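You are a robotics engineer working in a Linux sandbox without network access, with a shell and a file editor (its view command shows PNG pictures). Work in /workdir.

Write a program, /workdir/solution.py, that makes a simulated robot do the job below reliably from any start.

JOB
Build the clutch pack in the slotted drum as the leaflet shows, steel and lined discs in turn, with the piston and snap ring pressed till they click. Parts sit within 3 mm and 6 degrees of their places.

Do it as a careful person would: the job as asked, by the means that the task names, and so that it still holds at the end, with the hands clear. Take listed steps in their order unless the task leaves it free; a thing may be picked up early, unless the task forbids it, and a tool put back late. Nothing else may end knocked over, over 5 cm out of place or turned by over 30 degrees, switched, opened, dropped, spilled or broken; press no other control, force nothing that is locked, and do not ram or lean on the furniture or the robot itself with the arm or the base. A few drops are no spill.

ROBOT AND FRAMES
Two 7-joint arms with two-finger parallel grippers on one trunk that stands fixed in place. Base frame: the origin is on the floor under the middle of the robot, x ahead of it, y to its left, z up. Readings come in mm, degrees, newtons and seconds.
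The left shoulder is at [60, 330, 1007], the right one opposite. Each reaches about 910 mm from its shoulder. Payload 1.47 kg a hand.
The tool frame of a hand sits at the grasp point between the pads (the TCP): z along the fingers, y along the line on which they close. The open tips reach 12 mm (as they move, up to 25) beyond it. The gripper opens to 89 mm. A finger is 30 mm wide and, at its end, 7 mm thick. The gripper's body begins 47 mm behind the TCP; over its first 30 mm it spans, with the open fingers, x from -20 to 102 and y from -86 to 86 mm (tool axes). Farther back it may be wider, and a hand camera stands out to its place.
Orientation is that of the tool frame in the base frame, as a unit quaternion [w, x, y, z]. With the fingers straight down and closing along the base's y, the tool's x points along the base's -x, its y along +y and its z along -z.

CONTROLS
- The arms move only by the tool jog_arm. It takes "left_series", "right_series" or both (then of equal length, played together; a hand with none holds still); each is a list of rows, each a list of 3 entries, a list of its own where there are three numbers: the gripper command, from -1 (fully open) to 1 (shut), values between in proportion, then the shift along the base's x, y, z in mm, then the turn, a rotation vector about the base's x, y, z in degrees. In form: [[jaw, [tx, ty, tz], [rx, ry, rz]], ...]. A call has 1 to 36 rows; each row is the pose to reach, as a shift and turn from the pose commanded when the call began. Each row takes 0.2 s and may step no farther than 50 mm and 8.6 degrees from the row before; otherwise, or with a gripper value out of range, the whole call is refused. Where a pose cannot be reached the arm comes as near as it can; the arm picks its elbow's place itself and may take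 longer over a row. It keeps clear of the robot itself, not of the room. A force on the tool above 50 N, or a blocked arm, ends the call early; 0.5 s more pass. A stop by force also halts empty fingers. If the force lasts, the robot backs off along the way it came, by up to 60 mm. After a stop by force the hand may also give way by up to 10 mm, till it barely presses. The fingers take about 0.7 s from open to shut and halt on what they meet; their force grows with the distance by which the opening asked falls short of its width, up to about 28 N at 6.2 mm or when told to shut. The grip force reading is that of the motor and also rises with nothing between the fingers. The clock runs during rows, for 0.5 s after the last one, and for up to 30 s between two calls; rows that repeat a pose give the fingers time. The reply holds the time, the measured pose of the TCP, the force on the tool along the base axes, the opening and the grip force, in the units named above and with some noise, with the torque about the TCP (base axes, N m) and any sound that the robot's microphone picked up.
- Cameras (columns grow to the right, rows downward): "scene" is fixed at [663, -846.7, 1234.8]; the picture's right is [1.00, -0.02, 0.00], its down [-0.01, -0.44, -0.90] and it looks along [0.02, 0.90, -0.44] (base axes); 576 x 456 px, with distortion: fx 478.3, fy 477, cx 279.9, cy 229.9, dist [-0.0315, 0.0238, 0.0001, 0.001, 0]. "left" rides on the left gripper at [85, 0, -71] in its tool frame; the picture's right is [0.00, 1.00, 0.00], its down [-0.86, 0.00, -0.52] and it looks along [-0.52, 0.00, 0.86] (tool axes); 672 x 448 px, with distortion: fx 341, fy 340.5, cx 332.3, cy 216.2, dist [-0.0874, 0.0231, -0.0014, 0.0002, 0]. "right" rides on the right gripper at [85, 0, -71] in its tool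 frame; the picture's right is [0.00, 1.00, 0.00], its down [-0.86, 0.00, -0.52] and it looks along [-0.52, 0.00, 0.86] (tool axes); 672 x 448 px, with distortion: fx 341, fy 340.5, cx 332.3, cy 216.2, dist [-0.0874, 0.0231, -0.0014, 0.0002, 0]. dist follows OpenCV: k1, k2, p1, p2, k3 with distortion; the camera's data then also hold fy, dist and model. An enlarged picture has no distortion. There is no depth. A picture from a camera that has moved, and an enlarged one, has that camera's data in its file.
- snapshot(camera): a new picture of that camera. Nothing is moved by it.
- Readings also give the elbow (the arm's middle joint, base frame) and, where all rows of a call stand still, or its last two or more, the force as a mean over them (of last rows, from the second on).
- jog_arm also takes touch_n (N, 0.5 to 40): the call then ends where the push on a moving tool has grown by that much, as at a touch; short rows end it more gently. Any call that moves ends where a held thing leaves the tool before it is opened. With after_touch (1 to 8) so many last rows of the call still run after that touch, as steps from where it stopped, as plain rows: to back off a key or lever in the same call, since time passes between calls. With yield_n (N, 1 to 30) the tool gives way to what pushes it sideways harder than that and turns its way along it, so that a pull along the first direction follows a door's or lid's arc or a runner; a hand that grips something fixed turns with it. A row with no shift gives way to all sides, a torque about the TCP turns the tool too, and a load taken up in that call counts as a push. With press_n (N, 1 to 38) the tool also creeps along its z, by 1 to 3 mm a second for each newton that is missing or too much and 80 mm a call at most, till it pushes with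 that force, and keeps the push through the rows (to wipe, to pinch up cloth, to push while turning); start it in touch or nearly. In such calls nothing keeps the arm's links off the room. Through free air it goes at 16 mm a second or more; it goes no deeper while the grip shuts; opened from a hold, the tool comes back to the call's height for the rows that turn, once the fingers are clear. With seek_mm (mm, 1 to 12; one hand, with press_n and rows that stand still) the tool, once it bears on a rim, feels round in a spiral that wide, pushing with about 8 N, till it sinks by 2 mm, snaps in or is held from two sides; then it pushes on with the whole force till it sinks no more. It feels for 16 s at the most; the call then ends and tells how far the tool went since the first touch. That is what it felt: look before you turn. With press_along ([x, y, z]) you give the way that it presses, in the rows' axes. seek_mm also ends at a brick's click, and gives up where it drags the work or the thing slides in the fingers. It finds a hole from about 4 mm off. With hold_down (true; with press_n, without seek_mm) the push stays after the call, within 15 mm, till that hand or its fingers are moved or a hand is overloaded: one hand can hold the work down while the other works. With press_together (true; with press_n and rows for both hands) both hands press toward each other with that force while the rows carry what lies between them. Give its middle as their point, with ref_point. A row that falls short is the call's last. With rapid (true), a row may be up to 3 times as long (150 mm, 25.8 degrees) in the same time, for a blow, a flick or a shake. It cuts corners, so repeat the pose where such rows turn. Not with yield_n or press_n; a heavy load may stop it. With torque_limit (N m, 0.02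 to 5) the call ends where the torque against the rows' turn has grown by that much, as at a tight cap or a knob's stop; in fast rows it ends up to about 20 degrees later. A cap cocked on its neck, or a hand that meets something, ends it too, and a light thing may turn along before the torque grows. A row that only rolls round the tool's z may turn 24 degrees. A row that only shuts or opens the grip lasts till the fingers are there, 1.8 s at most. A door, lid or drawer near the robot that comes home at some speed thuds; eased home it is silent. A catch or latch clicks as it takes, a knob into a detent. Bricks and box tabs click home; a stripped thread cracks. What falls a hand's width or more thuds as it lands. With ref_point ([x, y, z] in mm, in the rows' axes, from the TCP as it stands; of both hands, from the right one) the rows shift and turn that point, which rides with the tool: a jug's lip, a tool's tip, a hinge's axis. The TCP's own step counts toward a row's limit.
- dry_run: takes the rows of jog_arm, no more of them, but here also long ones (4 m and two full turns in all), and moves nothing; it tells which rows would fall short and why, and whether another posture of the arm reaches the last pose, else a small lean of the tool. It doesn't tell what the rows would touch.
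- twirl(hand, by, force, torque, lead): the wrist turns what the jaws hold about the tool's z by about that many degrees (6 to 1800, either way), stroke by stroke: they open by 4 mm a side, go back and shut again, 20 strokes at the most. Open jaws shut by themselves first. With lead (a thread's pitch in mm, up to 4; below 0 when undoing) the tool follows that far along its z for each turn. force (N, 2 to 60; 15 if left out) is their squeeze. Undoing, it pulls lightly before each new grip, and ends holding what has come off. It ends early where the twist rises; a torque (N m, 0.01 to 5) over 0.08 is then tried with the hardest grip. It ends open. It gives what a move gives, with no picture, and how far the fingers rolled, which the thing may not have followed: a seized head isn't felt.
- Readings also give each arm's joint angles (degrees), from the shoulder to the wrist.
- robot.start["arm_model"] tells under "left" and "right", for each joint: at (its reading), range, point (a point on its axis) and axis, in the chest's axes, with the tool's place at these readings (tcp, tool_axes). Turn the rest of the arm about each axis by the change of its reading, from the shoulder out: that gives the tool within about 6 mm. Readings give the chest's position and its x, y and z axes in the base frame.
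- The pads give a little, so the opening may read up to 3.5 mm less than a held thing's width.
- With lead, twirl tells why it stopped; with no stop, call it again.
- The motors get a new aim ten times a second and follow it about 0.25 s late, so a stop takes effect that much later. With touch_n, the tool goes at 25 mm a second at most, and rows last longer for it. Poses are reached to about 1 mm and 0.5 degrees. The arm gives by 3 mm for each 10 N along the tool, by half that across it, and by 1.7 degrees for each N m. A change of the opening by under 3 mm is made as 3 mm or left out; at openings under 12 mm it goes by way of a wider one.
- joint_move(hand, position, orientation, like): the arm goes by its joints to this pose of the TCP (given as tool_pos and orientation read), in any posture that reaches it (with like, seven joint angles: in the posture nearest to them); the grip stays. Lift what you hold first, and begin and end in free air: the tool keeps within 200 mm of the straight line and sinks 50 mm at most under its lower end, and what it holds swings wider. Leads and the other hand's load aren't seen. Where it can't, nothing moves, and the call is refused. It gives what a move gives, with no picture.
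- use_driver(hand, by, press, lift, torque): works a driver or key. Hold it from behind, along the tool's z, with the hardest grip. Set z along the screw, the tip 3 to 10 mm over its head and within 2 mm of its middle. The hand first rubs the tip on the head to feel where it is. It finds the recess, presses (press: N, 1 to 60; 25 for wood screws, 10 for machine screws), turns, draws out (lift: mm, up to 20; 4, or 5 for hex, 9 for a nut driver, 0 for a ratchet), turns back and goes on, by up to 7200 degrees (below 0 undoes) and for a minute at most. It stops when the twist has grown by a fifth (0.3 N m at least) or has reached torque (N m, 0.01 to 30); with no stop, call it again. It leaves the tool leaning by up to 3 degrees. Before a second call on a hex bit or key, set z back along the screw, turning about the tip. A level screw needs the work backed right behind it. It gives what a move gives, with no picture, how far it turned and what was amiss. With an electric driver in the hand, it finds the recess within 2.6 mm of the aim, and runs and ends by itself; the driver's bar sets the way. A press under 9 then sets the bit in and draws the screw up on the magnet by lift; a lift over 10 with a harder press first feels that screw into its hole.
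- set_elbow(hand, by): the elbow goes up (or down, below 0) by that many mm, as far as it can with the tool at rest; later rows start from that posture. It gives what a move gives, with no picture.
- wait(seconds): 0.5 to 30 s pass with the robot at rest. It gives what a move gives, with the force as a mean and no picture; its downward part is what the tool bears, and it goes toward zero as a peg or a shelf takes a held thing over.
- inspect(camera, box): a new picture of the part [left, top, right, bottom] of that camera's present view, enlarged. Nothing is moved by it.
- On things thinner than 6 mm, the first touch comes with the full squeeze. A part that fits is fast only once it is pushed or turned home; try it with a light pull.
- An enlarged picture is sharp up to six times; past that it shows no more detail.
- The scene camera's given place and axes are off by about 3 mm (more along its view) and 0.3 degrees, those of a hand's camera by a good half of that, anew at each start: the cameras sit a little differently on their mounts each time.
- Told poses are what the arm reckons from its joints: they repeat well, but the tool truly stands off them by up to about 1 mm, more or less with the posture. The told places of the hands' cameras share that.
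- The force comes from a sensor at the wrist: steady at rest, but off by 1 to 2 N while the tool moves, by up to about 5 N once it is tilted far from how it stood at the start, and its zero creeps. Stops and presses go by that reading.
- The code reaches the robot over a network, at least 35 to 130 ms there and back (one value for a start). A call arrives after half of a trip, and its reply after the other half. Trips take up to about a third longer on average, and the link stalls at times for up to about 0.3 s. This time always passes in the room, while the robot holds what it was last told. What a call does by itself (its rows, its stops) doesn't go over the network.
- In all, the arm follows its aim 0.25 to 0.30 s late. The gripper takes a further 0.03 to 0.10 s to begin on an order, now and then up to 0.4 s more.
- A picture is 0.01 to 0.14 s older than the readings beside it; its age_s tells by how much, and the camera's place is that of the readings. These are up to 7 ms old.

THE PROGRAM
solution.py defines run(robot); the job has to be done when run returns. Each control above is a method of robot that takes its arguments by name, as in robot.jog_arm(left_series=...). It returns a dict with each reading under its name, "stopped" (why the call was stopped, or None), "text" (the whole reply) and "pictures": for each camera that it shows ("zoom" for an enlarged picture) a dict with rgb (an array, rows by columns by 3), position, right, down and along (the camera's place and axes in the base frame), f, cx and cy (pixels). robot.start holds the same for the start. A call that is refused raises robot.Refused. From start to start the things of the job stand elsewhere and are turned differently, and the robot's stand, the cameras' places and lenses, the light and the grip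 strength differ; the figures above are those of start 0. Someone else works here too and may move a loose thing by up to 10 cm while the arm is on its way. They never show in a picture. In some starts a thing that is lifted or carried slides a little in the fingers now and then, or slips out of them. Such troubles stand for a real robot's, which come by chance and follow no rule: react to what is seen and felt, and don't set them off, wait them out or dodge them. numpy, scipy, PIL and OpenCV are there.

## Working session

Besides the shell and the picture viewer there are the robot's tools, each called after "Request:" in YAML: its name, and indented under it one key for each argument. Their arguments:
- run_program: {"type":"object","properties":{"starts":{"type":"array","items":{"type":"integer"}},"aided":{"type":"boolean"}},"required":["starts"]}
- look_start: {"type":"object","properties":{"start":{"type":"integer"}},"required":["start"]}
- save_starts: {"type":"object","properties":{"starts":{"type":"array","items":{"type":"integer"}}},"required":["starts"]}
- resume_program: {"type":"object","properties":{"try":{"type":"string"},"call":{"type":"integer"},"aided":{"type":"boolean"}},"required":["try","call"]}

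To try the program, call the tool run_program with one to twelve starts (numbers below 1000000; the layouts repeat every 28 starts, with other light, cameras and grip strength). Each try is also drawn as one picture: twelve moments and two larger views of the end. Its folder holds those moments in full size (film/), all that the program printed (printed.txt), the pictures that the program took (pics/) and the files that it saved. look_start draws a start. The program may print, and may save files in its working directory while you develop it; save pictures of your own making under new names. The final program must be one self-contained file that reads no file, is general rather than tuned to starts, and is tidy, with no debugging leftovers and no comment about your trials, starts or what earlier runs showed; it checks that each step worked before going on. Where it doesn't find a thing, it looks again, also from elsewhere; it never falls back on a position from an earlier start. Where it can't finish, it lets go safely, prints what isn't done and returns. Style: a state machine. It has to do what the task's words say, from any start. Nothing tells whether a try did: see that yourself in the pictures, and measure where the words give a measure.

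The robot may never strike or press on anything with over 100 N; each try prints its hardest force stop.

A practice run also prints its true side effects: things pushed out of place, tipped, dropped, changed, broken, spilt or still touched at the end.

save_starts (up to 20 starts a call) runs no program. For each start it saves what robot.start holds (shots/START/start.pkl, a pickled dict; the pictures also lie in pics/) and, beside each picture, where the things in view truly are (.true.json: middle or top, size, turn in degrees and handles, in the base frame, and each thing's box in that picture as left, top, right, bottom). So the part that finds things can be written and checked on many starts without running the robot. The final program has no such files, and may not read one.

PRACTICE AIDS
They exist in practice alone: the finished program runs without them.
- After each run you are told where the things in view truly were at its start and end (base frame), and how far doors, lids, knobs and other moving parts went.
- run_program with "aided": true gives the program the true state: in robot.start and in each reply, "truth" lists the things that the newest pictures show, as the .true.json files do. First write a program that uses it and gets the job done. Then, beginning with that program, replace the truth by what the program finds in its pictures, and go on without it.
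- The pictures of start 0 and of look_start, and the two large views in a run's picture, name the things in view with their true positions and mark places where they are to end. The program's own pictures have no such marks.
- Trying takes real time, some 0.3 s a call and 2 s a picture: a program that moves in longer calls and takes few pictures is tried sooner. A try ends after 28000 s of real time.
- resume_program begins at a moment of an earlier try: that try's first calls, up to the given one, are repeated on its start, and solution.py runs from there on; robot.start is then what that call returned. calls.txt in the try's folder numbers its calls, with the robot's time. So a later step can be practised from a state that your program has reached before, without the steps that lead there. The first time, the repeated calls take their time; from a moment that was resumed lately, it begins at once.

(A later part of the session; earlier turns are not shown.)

```bash
cd /workdir; ls; wc -l src/*.py; cat src/10_geometry.py src/20_parts.py
```

```text
__pycache__
dev
log.txt
mont.py
pics
runs
shots
solution.py
src
start0
tmp
  115 src/10_geometry.py
  227 src/20_parts.py
  223 src/30_vision.py
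  100 src/35_finding.py
  109 src/40_station.py
  217 src/50_planning.py
  135 src/60_hand.py
  424 src/70_job.py
 1550 total
"""Builds the clutch pack in the slotted drum, in the leaflet's order.

Lengths are in mm, angles in degrees, forces in N. Parts are found by fitting their outlines
to the hand cameras' pictures. Discs and the snap ring are carried on fingers spread inside
their bore, the other parts are pinched. The hands lean outwards to reach the drum.
"""
from collections import Counter
from dataclasses import dataclass, field, replace
from functools import cache
from itertools import combinations, product

import cv2
import numpy as np
from scipy.spatial.transform import Rotation

# ---------------------------------------------------------------------------------------------
# Geometry
# ---------------------------------------------------------------------------------------------
UP = np.array([0.0, 0.0, 1.0])


def sin(angle):
    return np.sin(np.radians(angle))


def cos(angle):
    return np.cos(np.radians(angle))


def wrap(angle, period=360.0):
    return (angle + period / 2) % period - period / 2


def unit(v):
    return v / np.maximum(np.linalg.norm(v, axis=-1, keepdims=True), 1e-9)


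def heading(v):
    return np.degrees(np.arctan2(v[..., 1], v[..., 0]))


def turn(vector):
    return Rotation.from_rotvec(vector, degrees=True).as_matrix()


def turn_between(first, second):
    return Rotation.from_matrix(second @ first.T).as_rotvec(degrees=True)


def spin(angle):
    c, s = cos(angle), sin(angle)
    return np.array([[c, s, 0 * c], [-s, c, 0 * c], [0 * c, 0 * c, 0 * c + 1]]).T


def tool_axes(direction, lean):
    """Fingers down, their tips leaning towards direction, with the camera on that side."""
    c, s = cos(lean), sin(lean)
    return spin(direction) @ np.array([[c, 0.0, s], [0.0, -1.0, 0.0], [s, 0.0, -c]])


class Pose:
    """A place c with axes R."""

    def __init__(self, c, R=None):
        self.c = np.array(c, float)
        self.R = np.eye(3) if R is None else R

    def __matmul__(self, other):
        return Pose(self.world(other.c), self.R @ other.R)

    def world(self, points):
        return self.c + np.asarray(points) @ self.R.T

    def local(self, points):
        return (np.asarray(points) - self.c) @ self.R

    def inverse(self):
        return Pose(-self.c @ self.R, self.R.T)

    def shifted(self, by):
        return Pose(self.c + by, self.R)

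    def raised(self, height):
        return self.shifted(UP * height)

    def spun(self, angle):
        return Pose(self.c, self.R @ spin(angle))

    def level(self):
        return Pose(self.c, spin(self.yaw))

    @property
    def tilt(self):
        return float(np.degrees(np.arccos(np.clip(self.R[2, 2], -1, 1))))

    @property
    def yaw(self):
        R = self.R
        return float(np.degrees(np.arctan2(R[1, 0] - R[0, 1], R[0, 0] + R[1, 1])))


def apart(a, b):
    """Level distance of two points."""
    return float(np.linalg.norm((np.asarray(a) - b)[:2]))


def angle_between(a, b):
    return float(np.degrees(np.arccos(np.clip(unit(a) @ unit(b), -1, 1))))


def ring(radius, count, z=0.0):
    angles = np.arange(count) * 360 / count
    return np.column_stack([radius * cos(angles), radius * sin(angles), np.full(count, z)])


# ---------------------------------------------------------------------------------------------
# The parts. Each has its origin in the middle of its top face and x along a lug, tooth or gap.
# An outline has a row for each edge point: place (3), tangent (3), height of the wall under the
# edge, and whether the point tells the part's yaw. The material lies left of the tangent.
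# ---------------------------------------------------------------------------------------------
def arc(radius, z=0.0, wall=0.0, start=0.0, end=360.0, bore=False, telling=False):
    count = max(2, int(abs(end - start) / 360 * np.clip(3.5 * radius, 36, 120)))
    a = start + (np.arange(count) + 0.5) * (end - start) / count
    way, one = (-1.0 if bore else 1.0), np.ones(count)
    return np.column_stack([radius * cos(a), radius * sin(a), z * one, -way * sin(a),
                            way * cos(a), 0 * one, wall * one, telling * one])


def chain(corners, wall=0.0, step=1.6):
    rows = []
    for a, b in zip(np.array(corners, float), np.array(corners[1:], float)):
        count = max(1, int(np.linalg.norm(b - a) / step))
        for share in (np.arange(count) + 0.75) / (count + 0.5):
            rows.append([*(a + share * (b - a)), *unit(b - a), wall, 1.0])
    return np.array(rows)


def around(count, *pieces):
    rows, copies = np.vstack(pieces), []
    for k in range(count):
        R = spin(360 * k / count)
        copies.append(np.column_stack([rows[:, :3] @ R.T, rows[:, 3:6] @ R.T, rows[:, 6:]]))
    return np.vstack(copies)


def lugged_outline(thickness):
    lug = [(43.7, -7.6, 0), (48.9, -7.6, 0), (48.9, 7.6, 0), (43.7, 7.6, 0)]
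    return np.vstack([arc(31.5, 0, thickness, bore=True),
                      around(6, arc(44.3, 0, thickness, 11, 49), chain(lug, thickness))])


def lined_outline():
    tooth = [(30.0, 3.7, -0.4), (26.7, 2.35, -0.4), (26.7, -2.35, -0.4), (30.0, -3.7, -0.4)]
    groove = [chain([(33.5, y, 0), (42.5, y, 0)], step=3) for y in (-0.75, 0.75)]
    return np.vstack([arc(43.4, 0, 2.4), arc(32.2, bore=True),
                      around(12, chain(tooth, step=2), *groove)])


def snap_outline():
    ends = [chain([(r * cos(a), r * sin(a), 0) for r in radii], step=0.8)
            for a, radii in ((12, (37.9, 44.4)), (-12, (44.4, 37.9)))]
    return np.vstack([arc(44.4, 0, 1.5, 14, 346), arc(38, 0, 1.5, 14, 346, bore=True), *ends])


def race_outline():
    roller = [chain([(12.0, y, 0), (15.2, y, 0)]) for y in (-0.8, 0.8)]
    return np.vstack([arc(17.0, 0, 3.5), arc(15.5), arc(10.8), arc(9.3, 0, 3.5, bore=True),
                      around(12, *roller)])


def hub_outline():
    flanks = [(25.4, -4.3, -15.5), (29.3, -2.9, -15.5), (29.3, -0.7, -13), (29.3, 0.7, -13),
              (29.3, 2.9, -15.5), (25.4, 4.3, -15.5)]
    ridge = [chain([(26.2, y, -13), (29, y, -13)], step=1.2) for y in (-0.75, 0.75)]
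    return np.vstack([arc(9.2, bore=True), arc(11.2), arc(18.0), arc(19.0, -1.0),
                      around(12, chain(flanks, step=1.2), *ridge, arc(25.5, -13, 0, 10, 20))])


def drum_outline():
    rims = [arc(r, z, 0, 13, 47) for r, z in ((50.1, 0), (46.8, 0), (45, -2.2))]
    ends = [chain([(45.5, y, z), (49, y, z)], step=1)
            for y, z in ((-10.5, 0), (10.5, 0), (-8.4, -2.2), (8.4, -2.2))]
    sides = [chain([(x, y, -4), (x, y, -32)], step=4) for x in (44.2, 49.3) for y in (-8.4, 8.4)]
    floors = [arc(r, -34, 0, -8, 8, telling=True) for r in (45.1, 50.1)]
    return np.vstack([arc(3.9, -2), arc(7.2, -2), arc(9, -4),
                      around(6, *rims, *ends, *sides, *floors)])


# Least and greatest lightness, redness and yellowness
GREY = (-0.9, -0.13, -0.2), (9, 0.13, 0.2)
BLACK = (-9, -0.16, -9), (-0.9, 0.16, 0.1)
RED = (-9, 0.18, 0.03), (-0.4, 9, 9)
BRASS = (-1.3, -0.05, 0.22), (9, 0.42, 9)
AMBER = (-1.2, -0.02, 0.11), (9, 0.42, 9)
IRON = (-9, -0.15, -0.2), (9, 0.15, 0.22)


@dataclass(eq=False)
class Kind:
    name: str
    outline: np.ndarray
    solids: list            # rings of material: inner radius, outer radius, bottom, top
    circles: tuple          # radii to look for from afar
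    face: tuple             # radii between which the top face has its colour
    colour: tuple
    period: float = 0.0     # symmetry about its axis; 0 when round
    phase: float = 0.0      # yaw that it takes in the drum
    rest: float = 14.0      # usual height of its top face over the bench
    bore: float = 0.0       # radius in which the fingers spread
    boss: tuple = ()        # or what they pinch: radius, bottom, top
    tread: tuple = ()       # where finger tips can stand on it: least radius, height
    radius: float = field(init=False)
    height: float = field(init=False)

    def __post_init__(self):
        self.radius = max(solid[1] for solid in self.solids)
        self.height = -min(solid[2] for solid in self.solids)


PISTON = Kind("piston", np.vstack([arc(44.3, 0, 16.5), arc(37.9, bore=True), arc(15.9, -3),
                                   arc(12.0, -3, bore=True)]),
              [(37.9, 44.3, -18, 0), (12, 44.3, -18, -12), (11, 16.9, -18, -3)],
              (44.3, 37.9, 14.0), (39, 43), GREY, rest=30, boss=(16.9, -12, -3), tread=(12, -3))
SPRING = Kind("spring pack", np.vstack([arc(29.6, 0, 8.4), arc(17.6, 0, 8.4, bore=True)]),
              [(17.6, 29.6, -9, 0)], (29.6, 17.6), (20, 27), BLACK, period=360, phase=90, rest=21,
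              boss=(29.6, -9, 0), tread=(19, 0))
RACE = Kind("thrust race", race_outline(), [(9.3, 17, -4, 0)], (16.3, 10.2), (12, 15), AMBER,
            period=30, phase=15, rest=16, boss=(17, -4, 0), tread=(12, 0))
STEEL = Kind("steel disc", lugged_outline(2.4), [(31.5, 47, -2.4, 0)], (44.3, 31.5), (34, 42),
             GREY, period=60, bore=31.5, tread=(29, 0))
LINED = Kind("lined disc", lined_outline(), [(26.5, 43.4, -2.4, 0)], (43.4, 32.2), (34, 42),
             RED, period=30, bore=26.7, tread=(29, 0))
BACKING = Kind("backing disc", lugged_outline(4), [(31.5, 47, -4, 0)], (44.3, 31.5), (34, 42),
               BLACK, period=60, rest=16, bore=31.5, tread=(29, 0))
HUB = Kind("hub", hub_outline(), [(9.3, 19, -13, 0), (9.3, 29.5, -33, -13)], (10.2, 18.5),
           (9.9, 10.7), BRASS, period=30, phase=15, rest=42, boss=(19, -13, 0), tread=(12, 0))
SNAP = Kind("snap ring", snap_outline(), [(37.9, 44.4, -2, 0)], (44.4, 37.9), (40, 42.5), BRASS,
            period=360, bore=37.9, tread=(35, 0))
DRUM = Kind("drum", drum_outline(), [(45, 50, -72, 0), (0, 9, -72, -2), (0, 50, -72, -49)],
            (50, 46.5, 7.2, 3.9), (48, 49.5), IRON, period=60, rest=77)
LOOSE_KINDS = (PISTON, SPRING, RACE, STEEL, LINED, BACKING, HUB, SNAP)
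LEAFLET_ORDER = (PISTON, SPRING, RACE) + (STEEL, LINED) * 4 + (BACKING, HUB, SNAP)


@dataclass(eq=False)
class Thing:
    kind: Kind
    pose: Pose
    score: float = 0.0

    def core(self):
        """Points along the middle of its material."""
        return self.pose.world(np.vstack([ring((r0 + r1) / 2, 36, (z0 + z1) / 2)
                                          for r0, r1, z0, z1 in self.kind.solids]))

    def lowest(self):
        return self.pose.world(ring(self.kind.radius, 24, -self.kind.height))[:, 2].min()

    def distance(self, points):
        """Signed distance of points from its material."""
        p = self.pose.local(points)
        r, z = np.hypot(p[..., 0], p[..., 1]), p[..., 2]
        nearest = np.inf
        for r0, r1, z0, z1 in self.kind.solids:
            across = np.maximum(r0 - r, r - r1) if r0 else r - r1
            along = np.maximum(z0 - z, z - z1)
            outside = np.hypot(np.maximum(across, 0), np.maximum(along, 0))
            nearest = np.minimum(nearest, outside + np.minimum(np.maximum(across, along), 0))
        return nearest

    def hides(self, points, eye, margin=0.0):
        """Which points it hides from an eye."""
        p, e = self.pose.local(points), self.pose.local(eye)
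        slope = (e - p)[:, :2] / np.maximum(e[2] - p[:, 2:], 1e-3)
        hidden = np.zeros(len(p), bool)
        for r0, r1, z0, z1 in self.kind.solids:
            low, high = np.maximum(z0 - p[:, 2], 1.0), z1 - p[:, 2]
            radii = [np.linalg.norm(p[:, :2] + slope * (low + k * (high - low))[:, None], axis=1)
                     for k in (0, 0.25, 0.5, 0.75, 1)]
            hidden |= ((high > 1.0) & (np.max(radii, 0) > r0 - margin)
                       & (np.min(radii, 0) < r1 + margin))
        return hidden


# ---------------------------------------------------------------------------------------------
# The hand, in tool axes
# ---------------------------------------------------------------------------------------------
FULL_OPEN = 89.0
PAD_HALF, PAD_THICK = 15.0, 7.3
CAMERA_PLACE = np.array([85.0, 0.0, -71.0])
CLEAR_SIGHT = np.array([-0.35, 0.0, 0.937])     # a line of sight that passes the fingers
SHOULDERS = {"left": np.array([60.0, 330.0, 1007.0]), "right": np.array([60.0, -330.0, 1007.0])}
WRIST_TO_TCP, WRIST_OFFSET, FULL_STRETCH = 247.0, 76.0, 645.0


def tip_reach(opening):
    """How far the finger tips lie beyond the TCP; the fingers swing on 55 mm links."""
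    return np.sqrt(55.0 ** 2 - (opening / 2 - 9.0) ** 2) - 30.04


def finger_blocks(opening):
    """Corners of the convex pieces of both fingers: pad, backing, knuckle and outer link."""
    def block(half, profile):
        return np.array([(x, opening / 2 + y, tip_reach(opening) - back)
                         for x in (-half, half) for y, back in profile])

    blocks = [block(PAD_HALF, [(0, 0), (PAD_THICK, 0), (PAD_THICK, 38), (0, 38)]),
              block(7.5, [(7, 9), (13.5, 9), (13.5, 38), (7, 38)]),
              block(15, [(3, 37), (14, 37), (17, 43), (14, 72), (0, 72)]),
              block(7.5, [(14, 38), (48, 62), (50, 72), (14, 52)])]
    return blocks + [b * [1, -1, 1] for b in blocks]


@cache
def hand_points(opening, flex=0):
    """Points along the edges of the fingers and of the gripper's body.

    Fingers that spread against something fold in: their roots stand wider by flex than their tips.
    """
    body = np.array([(x, y, -47.0) for x in (-20, 102) for y in (-45, 45)])
    edges = [(a, b) for a, b in combinations(body, 2)]
    for block in finger_blocks(opening):
        near, far = np.split(block, 2)
        edges += [*zip(near, far), *zip(near, np.roll(near, 1, 0)), *zip(far, np.roll(far, 1, 0))]
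    steps = [2.5 if max(a[2], b[2]) > -5 else 6.0 for a, b in edges]
    points = np.vstack([np.linspace(a, b, 2 + int(np.linalg.norm(b - a) / step))
                        for (a, b), step in zip(edges, steps)])
    share = np.minimum((tip_reach(opening) - points[:, 2]) / 38, 1)
    points[:, 1] += np.sign(points[:, 1]) * share * flex / 2
    return points


def finger_outline(opening):
    """The edges of both fingers that stand out against the room in the hand's camera."""
    tip, y = tip_reach(opening), opening / 2 + 0.4
    one = np.vstack([chain([(11, y, tip - 0.7), (-11, y, tip - 0.7)], step=1),
                     chain([(-14.4, y, tip - 5), (-14.4, y, tip - 28)], step=1),
                     chain([(14.45, y + 6.5, tip - 0.55), (14.45, y + 3, tip - 0.55)], step=0.3),
                     chain([(15, y + 7.4, tip - 4), (15, y + 7.4, tip - 16)], step=1)])
    return np.vstack([one, one * [1, -1, 1, 1, -1, 1, 1, 1]])
```

```bash
cd /workdir; cat src/30_vision.py src/35_finding.py
```

```text
# ---------------------------------------------------------------------------------------------
# Vision
# ---------------------------------------------------------------------------------------------
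class View:
    """An enlarged (undistorted) picture with its camera, and the fingers that stand in it."""

    def __init__(self, picture, tool=None, opening=FULL_OPEN, offset=np.zeros(3)):
        self.rgb = np.asarray(picture["rgb"])
        self.f, self.middle = picture["f"], np.array([picture["cx"], picture["cy"]])
        self.axes = np.array([picture[key] for key in ("right", "down", "along")], float)
        self.eye = np.array(picture["position"], float) + (0 if tool is None else tool.R @ offset)
        self.tone = cv2.GaussianBlur(np.log(self.rgb.astype(np.float32) + 14), (0, 0), 0.8)
        self.white = np.percentile(self.tone[::4, ::4, 1], 92)
        self.tool = tool
        self.free = np.zeros(self.rgb.shape[:2], np.uint8)
        self.free[3:-3, 3:-3] = 1
        for block in finger_blocks(opening) if tool is not None else ():
            grown = block + 1.2 * np.sign(block - block.mean(0))
            hull = cv2.convexHull(np.round(self.pixels(tool.world(grown))).astype(np.int32))
            cv2.fillConvexPoly(self.free, hull, 0)

    def pixels(self, points):
        p = (points - self.eye) @ self.axes.T
        return self.middle + self.f * p[..., :2] / np.maximum(p[..., 2:], 1.0)

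    def scale(self, point):
        """Pixels to the millimetre at a point."""
        return self.f / max((point - self.eye) @ self.axes[2], 1.0)

    def onto_level(self, pixels, z):
        rays = np.column_stack([(pixels - self.middle) / self.f, np.ones(len(pixels))]) @ self.axes
        return self.eye + rays * (z - self.eye[2]) / np.minimum(rays[:, 2:], -0.05)

    def sample(self, pixels, picture=None):
        pixels = pixels.astype(np.float32)
        picture = self.tone if picture is None else picture
        return cv2.remap(picture, pixels[..., 0], pixels[..., 1], cv2.INTER_LINEAR)

    def shows(self, points):
        return self.sample(self.pixels(points)[None], self.free)[0] > 0

    def edges_across(self, points, tangents, reach):
        """Edges met on lines across an outline, within reach (mm) of its points.

        Gives the edges' offsets (mm) and strengths (0 to 1), and for each point the direction in
        space whose motion changes the offset.
        """
        scale = self.scale(points.mean(0))
        pixels = self.pixels(points)
        along = unit(self.pixels(points + 0.1 * tangents) - pixels)
        across = np.column_stack([along[:, 1], -along[:, 0]])
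        steps = np.arange(-np.ceil(reach * scale) - 2, np.ceil(reach * scale) + 3)
        line = pixels[:, None] + across[:, None] * steps[:, None]
        side = along[:, None] * np.clip(0.45 * scale, 0.8, 2.0)
        tone = (self.sample(line - side) + self.sample(line) + self.sample(line + side)) / 3
        slope = np.linalg.norm(tone[:, 2:] - tone[:, :-2], axis=2)
        before, here, after = slope[:, :-2], slope[:, 1:-1], slope[:, 2:]
        peak = (here >= before) & (here > after)
        fine = 0.5 * (after - before) / np.maximum(2 * here - before - after, 1e-6)
        offsets = (steps[2:-2] + np.clip(fine, -0.5, 0.5)) / scale
        strengths = peak * here ** 2 / (here ** 2 + 0.11 ** 2)
        p = (points - self.eye) @ self.axes.T
        sway = np.column_stack([across, -(across * p[:, :2]).sum(1) / p[:, 2]])
        return offsets, strengths, (sway * self.f / p[:, 2:] / scale) @ self.axes


def visible_edges(kind, pose, view, screens=()):
    """Points and tangents of the outline that a view should show, and which of them tell yaw."""
    rows = kind.outline
    eye = pose.local(view.eye)
    outward = np.column_stack([rows[:, 4], -rows[:, 3], np.zeros(len(rows))])
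    facing = (outward * unit(eye - rows[:, :3])).sum(1)
    feet = rows[rows[:, 6] * facing * view.scale(pose.c) > 2.0].copy()
    feet[:, 2] -= feet[:, 6]
    rows = np.vstack([rows, feet])
    points, tangents = pose.world(rows[:, :3]), rows[:, 3:6] @ pose.R.T
    seen = view.shows(points) & ~Thing(kind, pose).hides(points, view.eye, -0.8)
    seen &= np.abs((tangents * unit(view.eye - points)).sum(1)) < 0.97
    for screen in screens:
        seen &= ~screen.hides(points, view.eye, 0.8)
    return points[seen], tangents[seen], rows[seen, 7] > 0


def settle(offsets, strengths, jacobian, widths, stiffness):
    """The step that lays an outline on the edges near it, narrowing what counts as near."""
    step = np.zeros(jacobian.shape[1])
    for width in widths:
        pull = strengths * np.exp(-0.5 * ((offsets - (jacobian @ step)[:, None]) / width) ** 2)
        total = pull.sum(1)
        aim = (pull * offsets).sum(1) / (total + 1e-9)
        weighted = jacobian * (total / (total + 0.25))[:, None]
        step = np.linalg.solve(weighted.T @ jacobian + np.diag(stiffness), weighted.T @ aim)
    return step


def agreement(kind, pose, views, screens=(), telling_only=False):
    """Share of the outline that lies on edges, and how many of its points are in view."""
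    hits = [np.zeros(0)]
    for view in views:
        points, tangents, telling = visible_edges(kind, pose, view, screens)
        if telling_only:
            points, tangents = points[telling], tangents[telling]
        if len(points):
            width = max(0.3, 0.8 / view.scale(pose.c))
            offsets, strengths, _ = view.edges_across(points, tangents, 2 * width)
            hits.append((strengths * np.exp(-0.5 * (offsets / width) ** 2)).max(1))
    hits = np.concatenate(hits)
    return float(hits.sum() / (len(hits) + 10)), len(hits)


def fit(kind, pose, views, widths, screens=(), free="xyztw", round_only=False):
    """Moves a pose till its outline lies on the pictures' edges.

    free names what may change: x, y, z, t(ilt) and w (yaw). With round_only the edges that tell
    the yaw are left out.
    """
    stiffness = np.array([0.05 if key in free else 1e9 for key in "xyzttw"])
    if round_only or not kind.outline[:, 7].any():
        stiffness[5] = 1e9
    for width in widths:
        reach = 2.5 * width + 0.3
        found = []
        for view in views:
            points, tangents, telling = visible_edges(kind, pose, view, screens)
            if round_only:
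                points, tangents = points[~telling], tangents[~telling]
            if len(points) > 10:
                offsets, strengths, sway = view.edges_across(points, tangents, reach)
                best = np.argsort(-strengths * np.exp(-0.1 * (offsets / width) ** 2), 1)[:, :4]
                turning = np.cross(points - pose.c, sway) @ pose.R / kind.radius
                found.append((np.take_along_axis(offsets, best, 1)[:, :3],
                              np.take_along_axis(strengths, best, 1)[:, :3],
                              np.hstack([sway, turning])))
        if not found:
            break
        offsets, strengths, jacobian = (np.vstack(column) for column in zip(*found))
        step = settle(offsets, strengths, jacobian, width * np.linspace(1, 0.7, 4),
                      stiffness + 0.3 * width ** 2)
        pose = Pose(pose.c + step[:3], pose.R @ turn(np.degrees(step[3:] / kind.radius)))
    return pose


def best_yaw(kind, pose, views, screens=()):
    """The pose turned about its own axis to where lugs, teeth or gap show."""
    if not kind.outline[:, 7].any():
        return pose
    if kind is SNAP:
        angles = np.arange(0, 360, 2.0)
        points = pose.world(ring(41.2, len(angles)))
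        votes = np.zeros(len(angles))
        for view in views:
            seen = view.shows(points) & ~np.any([s.hides(points, view.eye, 1) for s in screens], 0)
            tone = view.sample(view.pixels(points)[None])[0]
            yellow = tone[:, :2].mean(1) - tone[:, 2]
            if seen.sum() > 30:
                votes += seen * np.clip(np.median(yellow[seen]) - yellow - 0.2, -0.2, 0.3)
        gap = sum(np.roll(votes, k) for k in range(-5, 6))
        return pose.spun(angles[np.argmax(gap)])
    angles = np.arange(0, kind.period, 2.0) - kind.period / 2
    scores = [agreement(kind, pose.spun(a), views, screens, True)[0] for a in angles]
    return pose.spun(angles[np.argmax(scores)])


COARSE, FINE = (2.5, 1.6, 1.0, 0.6), (0.8, 0.5, 0.3, 0.2)


def refine(kind, pose, views, screens=(), free="xyztw"):
    """A close fit from a pose that is good to about a millimetre and a few degrees."""
    pose = fit(kind, pose, views, (1.2,) + FINE, screens, free)
    return Thing(kind, pose, agreement(kind, pose, views, screens)[0])


def reorient(thing, views, screens=()):
    """The same thing, also tried at other yaws."""
    turned = refine(thing.kind, best_yaw(thing.kind, thing.pose, views, screens), views, screens)
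    return turned if turned.score > thing.score + 0.01 else thing


def locate(kind, pose, views, screens=(), tilts=(13.0,)):
    """A close fit from a rough place, whatever the tilt and yaw."""
    free = "xyzw" if kind is DRUM else "xyztw"
    ray = unit(np.mean([unit(view.eye - pose.c) for view in views], 0))
    starts = [pose.shifted(ray * depth) for depth in (0, -7, 7)]
    for tilt in tilts if "t" in free else ():
        starts += [Pose(pose.c, turn([tilt * cos(a), tilt * sin(a), 0]) @ pose.level().R)
                   for a in range(0, 360, 60)]
    fits = [fit(kind, start, views, COARSE, screens, free, True) for start in starts]
    fits.sort(key=lambda p: -round_agreement(kind, p, views, screens))
    best = None
    for k, rough in enumerate(fits[:3]):
        if any(angle_between(rough.R[:, 2], other.R[:, 2]) < 2 for other in fits[:k]):
            continue
        thing = refine(kind, best_yaw(kind, rough, views, screens), views, screens, free)
        if best is None or thing.score > best.score:
            best = thing
    return best


def round_agreement(kind, pose, views, screens):
    share, count = agreement(kind, pose, views, screens)
    if not kind.period:
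        return share
    telling, told = agreement(kind, pose, views, screens, True)
    return (share * (count + 10) - telling * (told + 10)) / (count - told + 10)


def camera_offset(view, opening):
    """Where the camera truly sits against its told place (tool axes), and how well that fits."""
    rows = finger_outline(opening)
    points, tangents = view.tool.world(rows[:, :3]), rows[:, 3:6] @ view.tool.R.T
    light = view.tone.mean(2, keepdims=True).repeat(3, 2)
    black = np.median(light[view.free == 0])
    silhouette = np.clip(light, black + 0.35, black + 0.85)
    plain = cv2.GaussianBlur(view.rgb.astype(np.float32) / 70, (0, 0), 0.8)
    shift = np.zeros(3)
    for width in (3, 2, 1.2, 0.6, 0.4, 0.3, 0.2):
        view.tone = silhouette if width > 0.5 else plain
        edges = view.edges_across(points + shift, tangents, 2.5 * width + 0.3)
        shift += settle(*edges, width * np.linspace(1, 0.7, 4), np.full(3, 0.05))
    strengths = view.edges_across(points + shift, tangents, 0.5)[1]
    return -shift @ view.tool.R, float(strengths.max(1).mean())


GLARE = np.log(250 + 14)        # tone at which a colour is washed out


def coloured_like(kind, tones):
    """Which tones (0 for a picture's brightest parts) have the colour of the kind's top face."""
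    red, green, blue = np.moveaxis(tones, -1, 0)
    colours = np.stack([green, red - green, green - blue], -1)
    return np.all((colours > kind.colour[0]) & (colours < kind.colour[1]), -1)


def colour_share(thing, views, screens=()):
    """Share of the top face, as far as it is in view, that has the right colour."""
    points = thing.pose.world(np.vstack([ring(r, 90) for r in np.linspace(*thing.kind.face, 3)]))
    right = [np.arange(10) < 5]
    for view in views:
        seen = view.shows(points) & ~np.any([s.hides(points, view.eye, 1) for s in screens], 0)
        tones = view.sample(view.pixels(points)[None])[0][seen]
        right.append(coloured_like(thing.kind, tones[tones[:, 0] < GLARE] - view.white))
    return float(np.mean(np.concatenate(right)))


def circle_peaks(view, kind, bench):
    """Places where a view, laid flat at the kind's usual height, shows the kind's circles."""
    z = bench + kind.rest
    rows, columns = view.free.shape
    corners = view.onto_level(np.array([[0, 0], [columns, 0], [0, rows], [columns, rows]]), z)
    low = np.maximum(corners.min(0), view.eye - 400)[:2]
    high = np.minimum(corners.max(0), view.eye + 400)[:2]
    x, y = np.meshgrid(np.arange(low[0], high[0]), np.arange(low[1], high[1]))
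    pixels = view.pixels(np.dstack([x, y, np.full(x.shape, z)]))
    tone = view.sample(pixels)
    seen = cv2.erode(view.sample(pixels, view.free), np.ones((5, 5), np.uint8))
    dx, dy = (cv2.Sobel(tone, cv2.CV_32F, *order) / 4 for order in ((1, 0), (0, 1)))
    weight = seen / ((dx * dx + dy * dy).sum(2) + 0.15 ** 2)
    ways = (dx * dx - dy * dy).sum(2) * weight, 2 * (dx * dy).sum(2) * weight

    reach = int(max(kind.circles)) + 5
    u, v = np.meshgrid(*[np.arange(-reach, reach + 1.0)] * 2)
    radius, twice = np.hypot(u, v), 2 * np.arctan2(v, u)
    rings = sum(np.exp(-0.5 * ((radius - r) / (0.8 + 0.02 * r)) ** 2) / r for r in kind.circles)
    score = sum(cv2.filter2D(way, -1, rings * wave / rings.sum(), borderType=cv2.BORDER_CONSTANT)
                for way, wave in zip(ways, (np.cos(twice), np.sin(twice))))
    face = np.abs(radius - np.mean(kind.face)) < np.ptp(kind.face) / 2 + 0.5
    right = np.float32(seen * coloured_like(kind, tone - view.white))
    score *= np.sqrt(np.abs(cv2.filter2D(right, -1, face / face.sum())))
    peaks = (score == cv2.dilate(score, np.ones((15, 15), np.uint8))) & (score > 0.1)
    return [(s, np.array([a, b, z])) for s, a, b in zip(score[peaks], x[peaks], y[peaks])]


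def nearest_views(views, point):
    views = [view for view in views if view.shows(point + ring(25, 6)).any()]
    return sorted(views, key=lambda view: apart(view.eye, point))


def clash(a, b):
    """Whether two things claim the same room."""
    if apart(a.pose.c, b.pose.c) < 9 and abs(a.pose.c[2] - b.pose.c[2]) < 9:
        return True
    return any(np.mean(other.distance(one.core()) < -0.5) > 0.25 for one, other in ((a, b), (b, a)))


def find_things(views, wanted, bench, known=(), faint=None):
    """The things besides the known ones that the views show, as many of a kind as wanted.

    If none of the kind named as faint is found, a poor fit of it counts too.
    """
    guesses = []
    for kind, count in wanted.items():
        peaks = [peak for view in views for peak in circle_peaks(view, kind, bench)]
        places = []
        for _, place in sorted(peaks, key=lambda peak: -peak[0]):
            if all(apart(place, other) > 10 for other in places):
                places.append(place)
        guesses += [Thing(kind, Pose(place)) for place in places[:7 + 2 * count]]

    found = []

    def has_room(thing):
        return (sum(t.kind is thing.kind for t in found) < wanted[thing.kind]
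                and not any(clash(thing, other) for other in [*known, *found]))

    for least_score in (0.6, 0.42, 0.28):
        if least_score < 0.4:
            guesses = [g for g in guesses if g.kind is faint and all(t.kind is not faint for t in found)]
        fits = []
        for guess in filter(has_room, guesses):
            near = nearest_views(views, guess.pose.c)
            screens = [t for t in [*known, *found] if apart(t.pose.c, guess.pose.c) < 110]
            thing = locate(guess.kind, guess.pose, near, screens)
            # Views from afar disagree by a millimetre or two, so each one is judged by itself
            thing.score = np.mean([refine(thing.kind, thing.pose, [view], screens, "xy").score
                                   for view in near[:2]])
            if thing.score > least_score and (share := colour_share(thing, near, screens)) > 0.45:
                fits.append((thing.score + 0.2 * share + 0.1 * len(thing.kind.solids), thing))
        for _, thing in sorted(fits, key=lambda pair: -pair[0]):
            if has_room(thing):
                found.append(thing)
    return found
```

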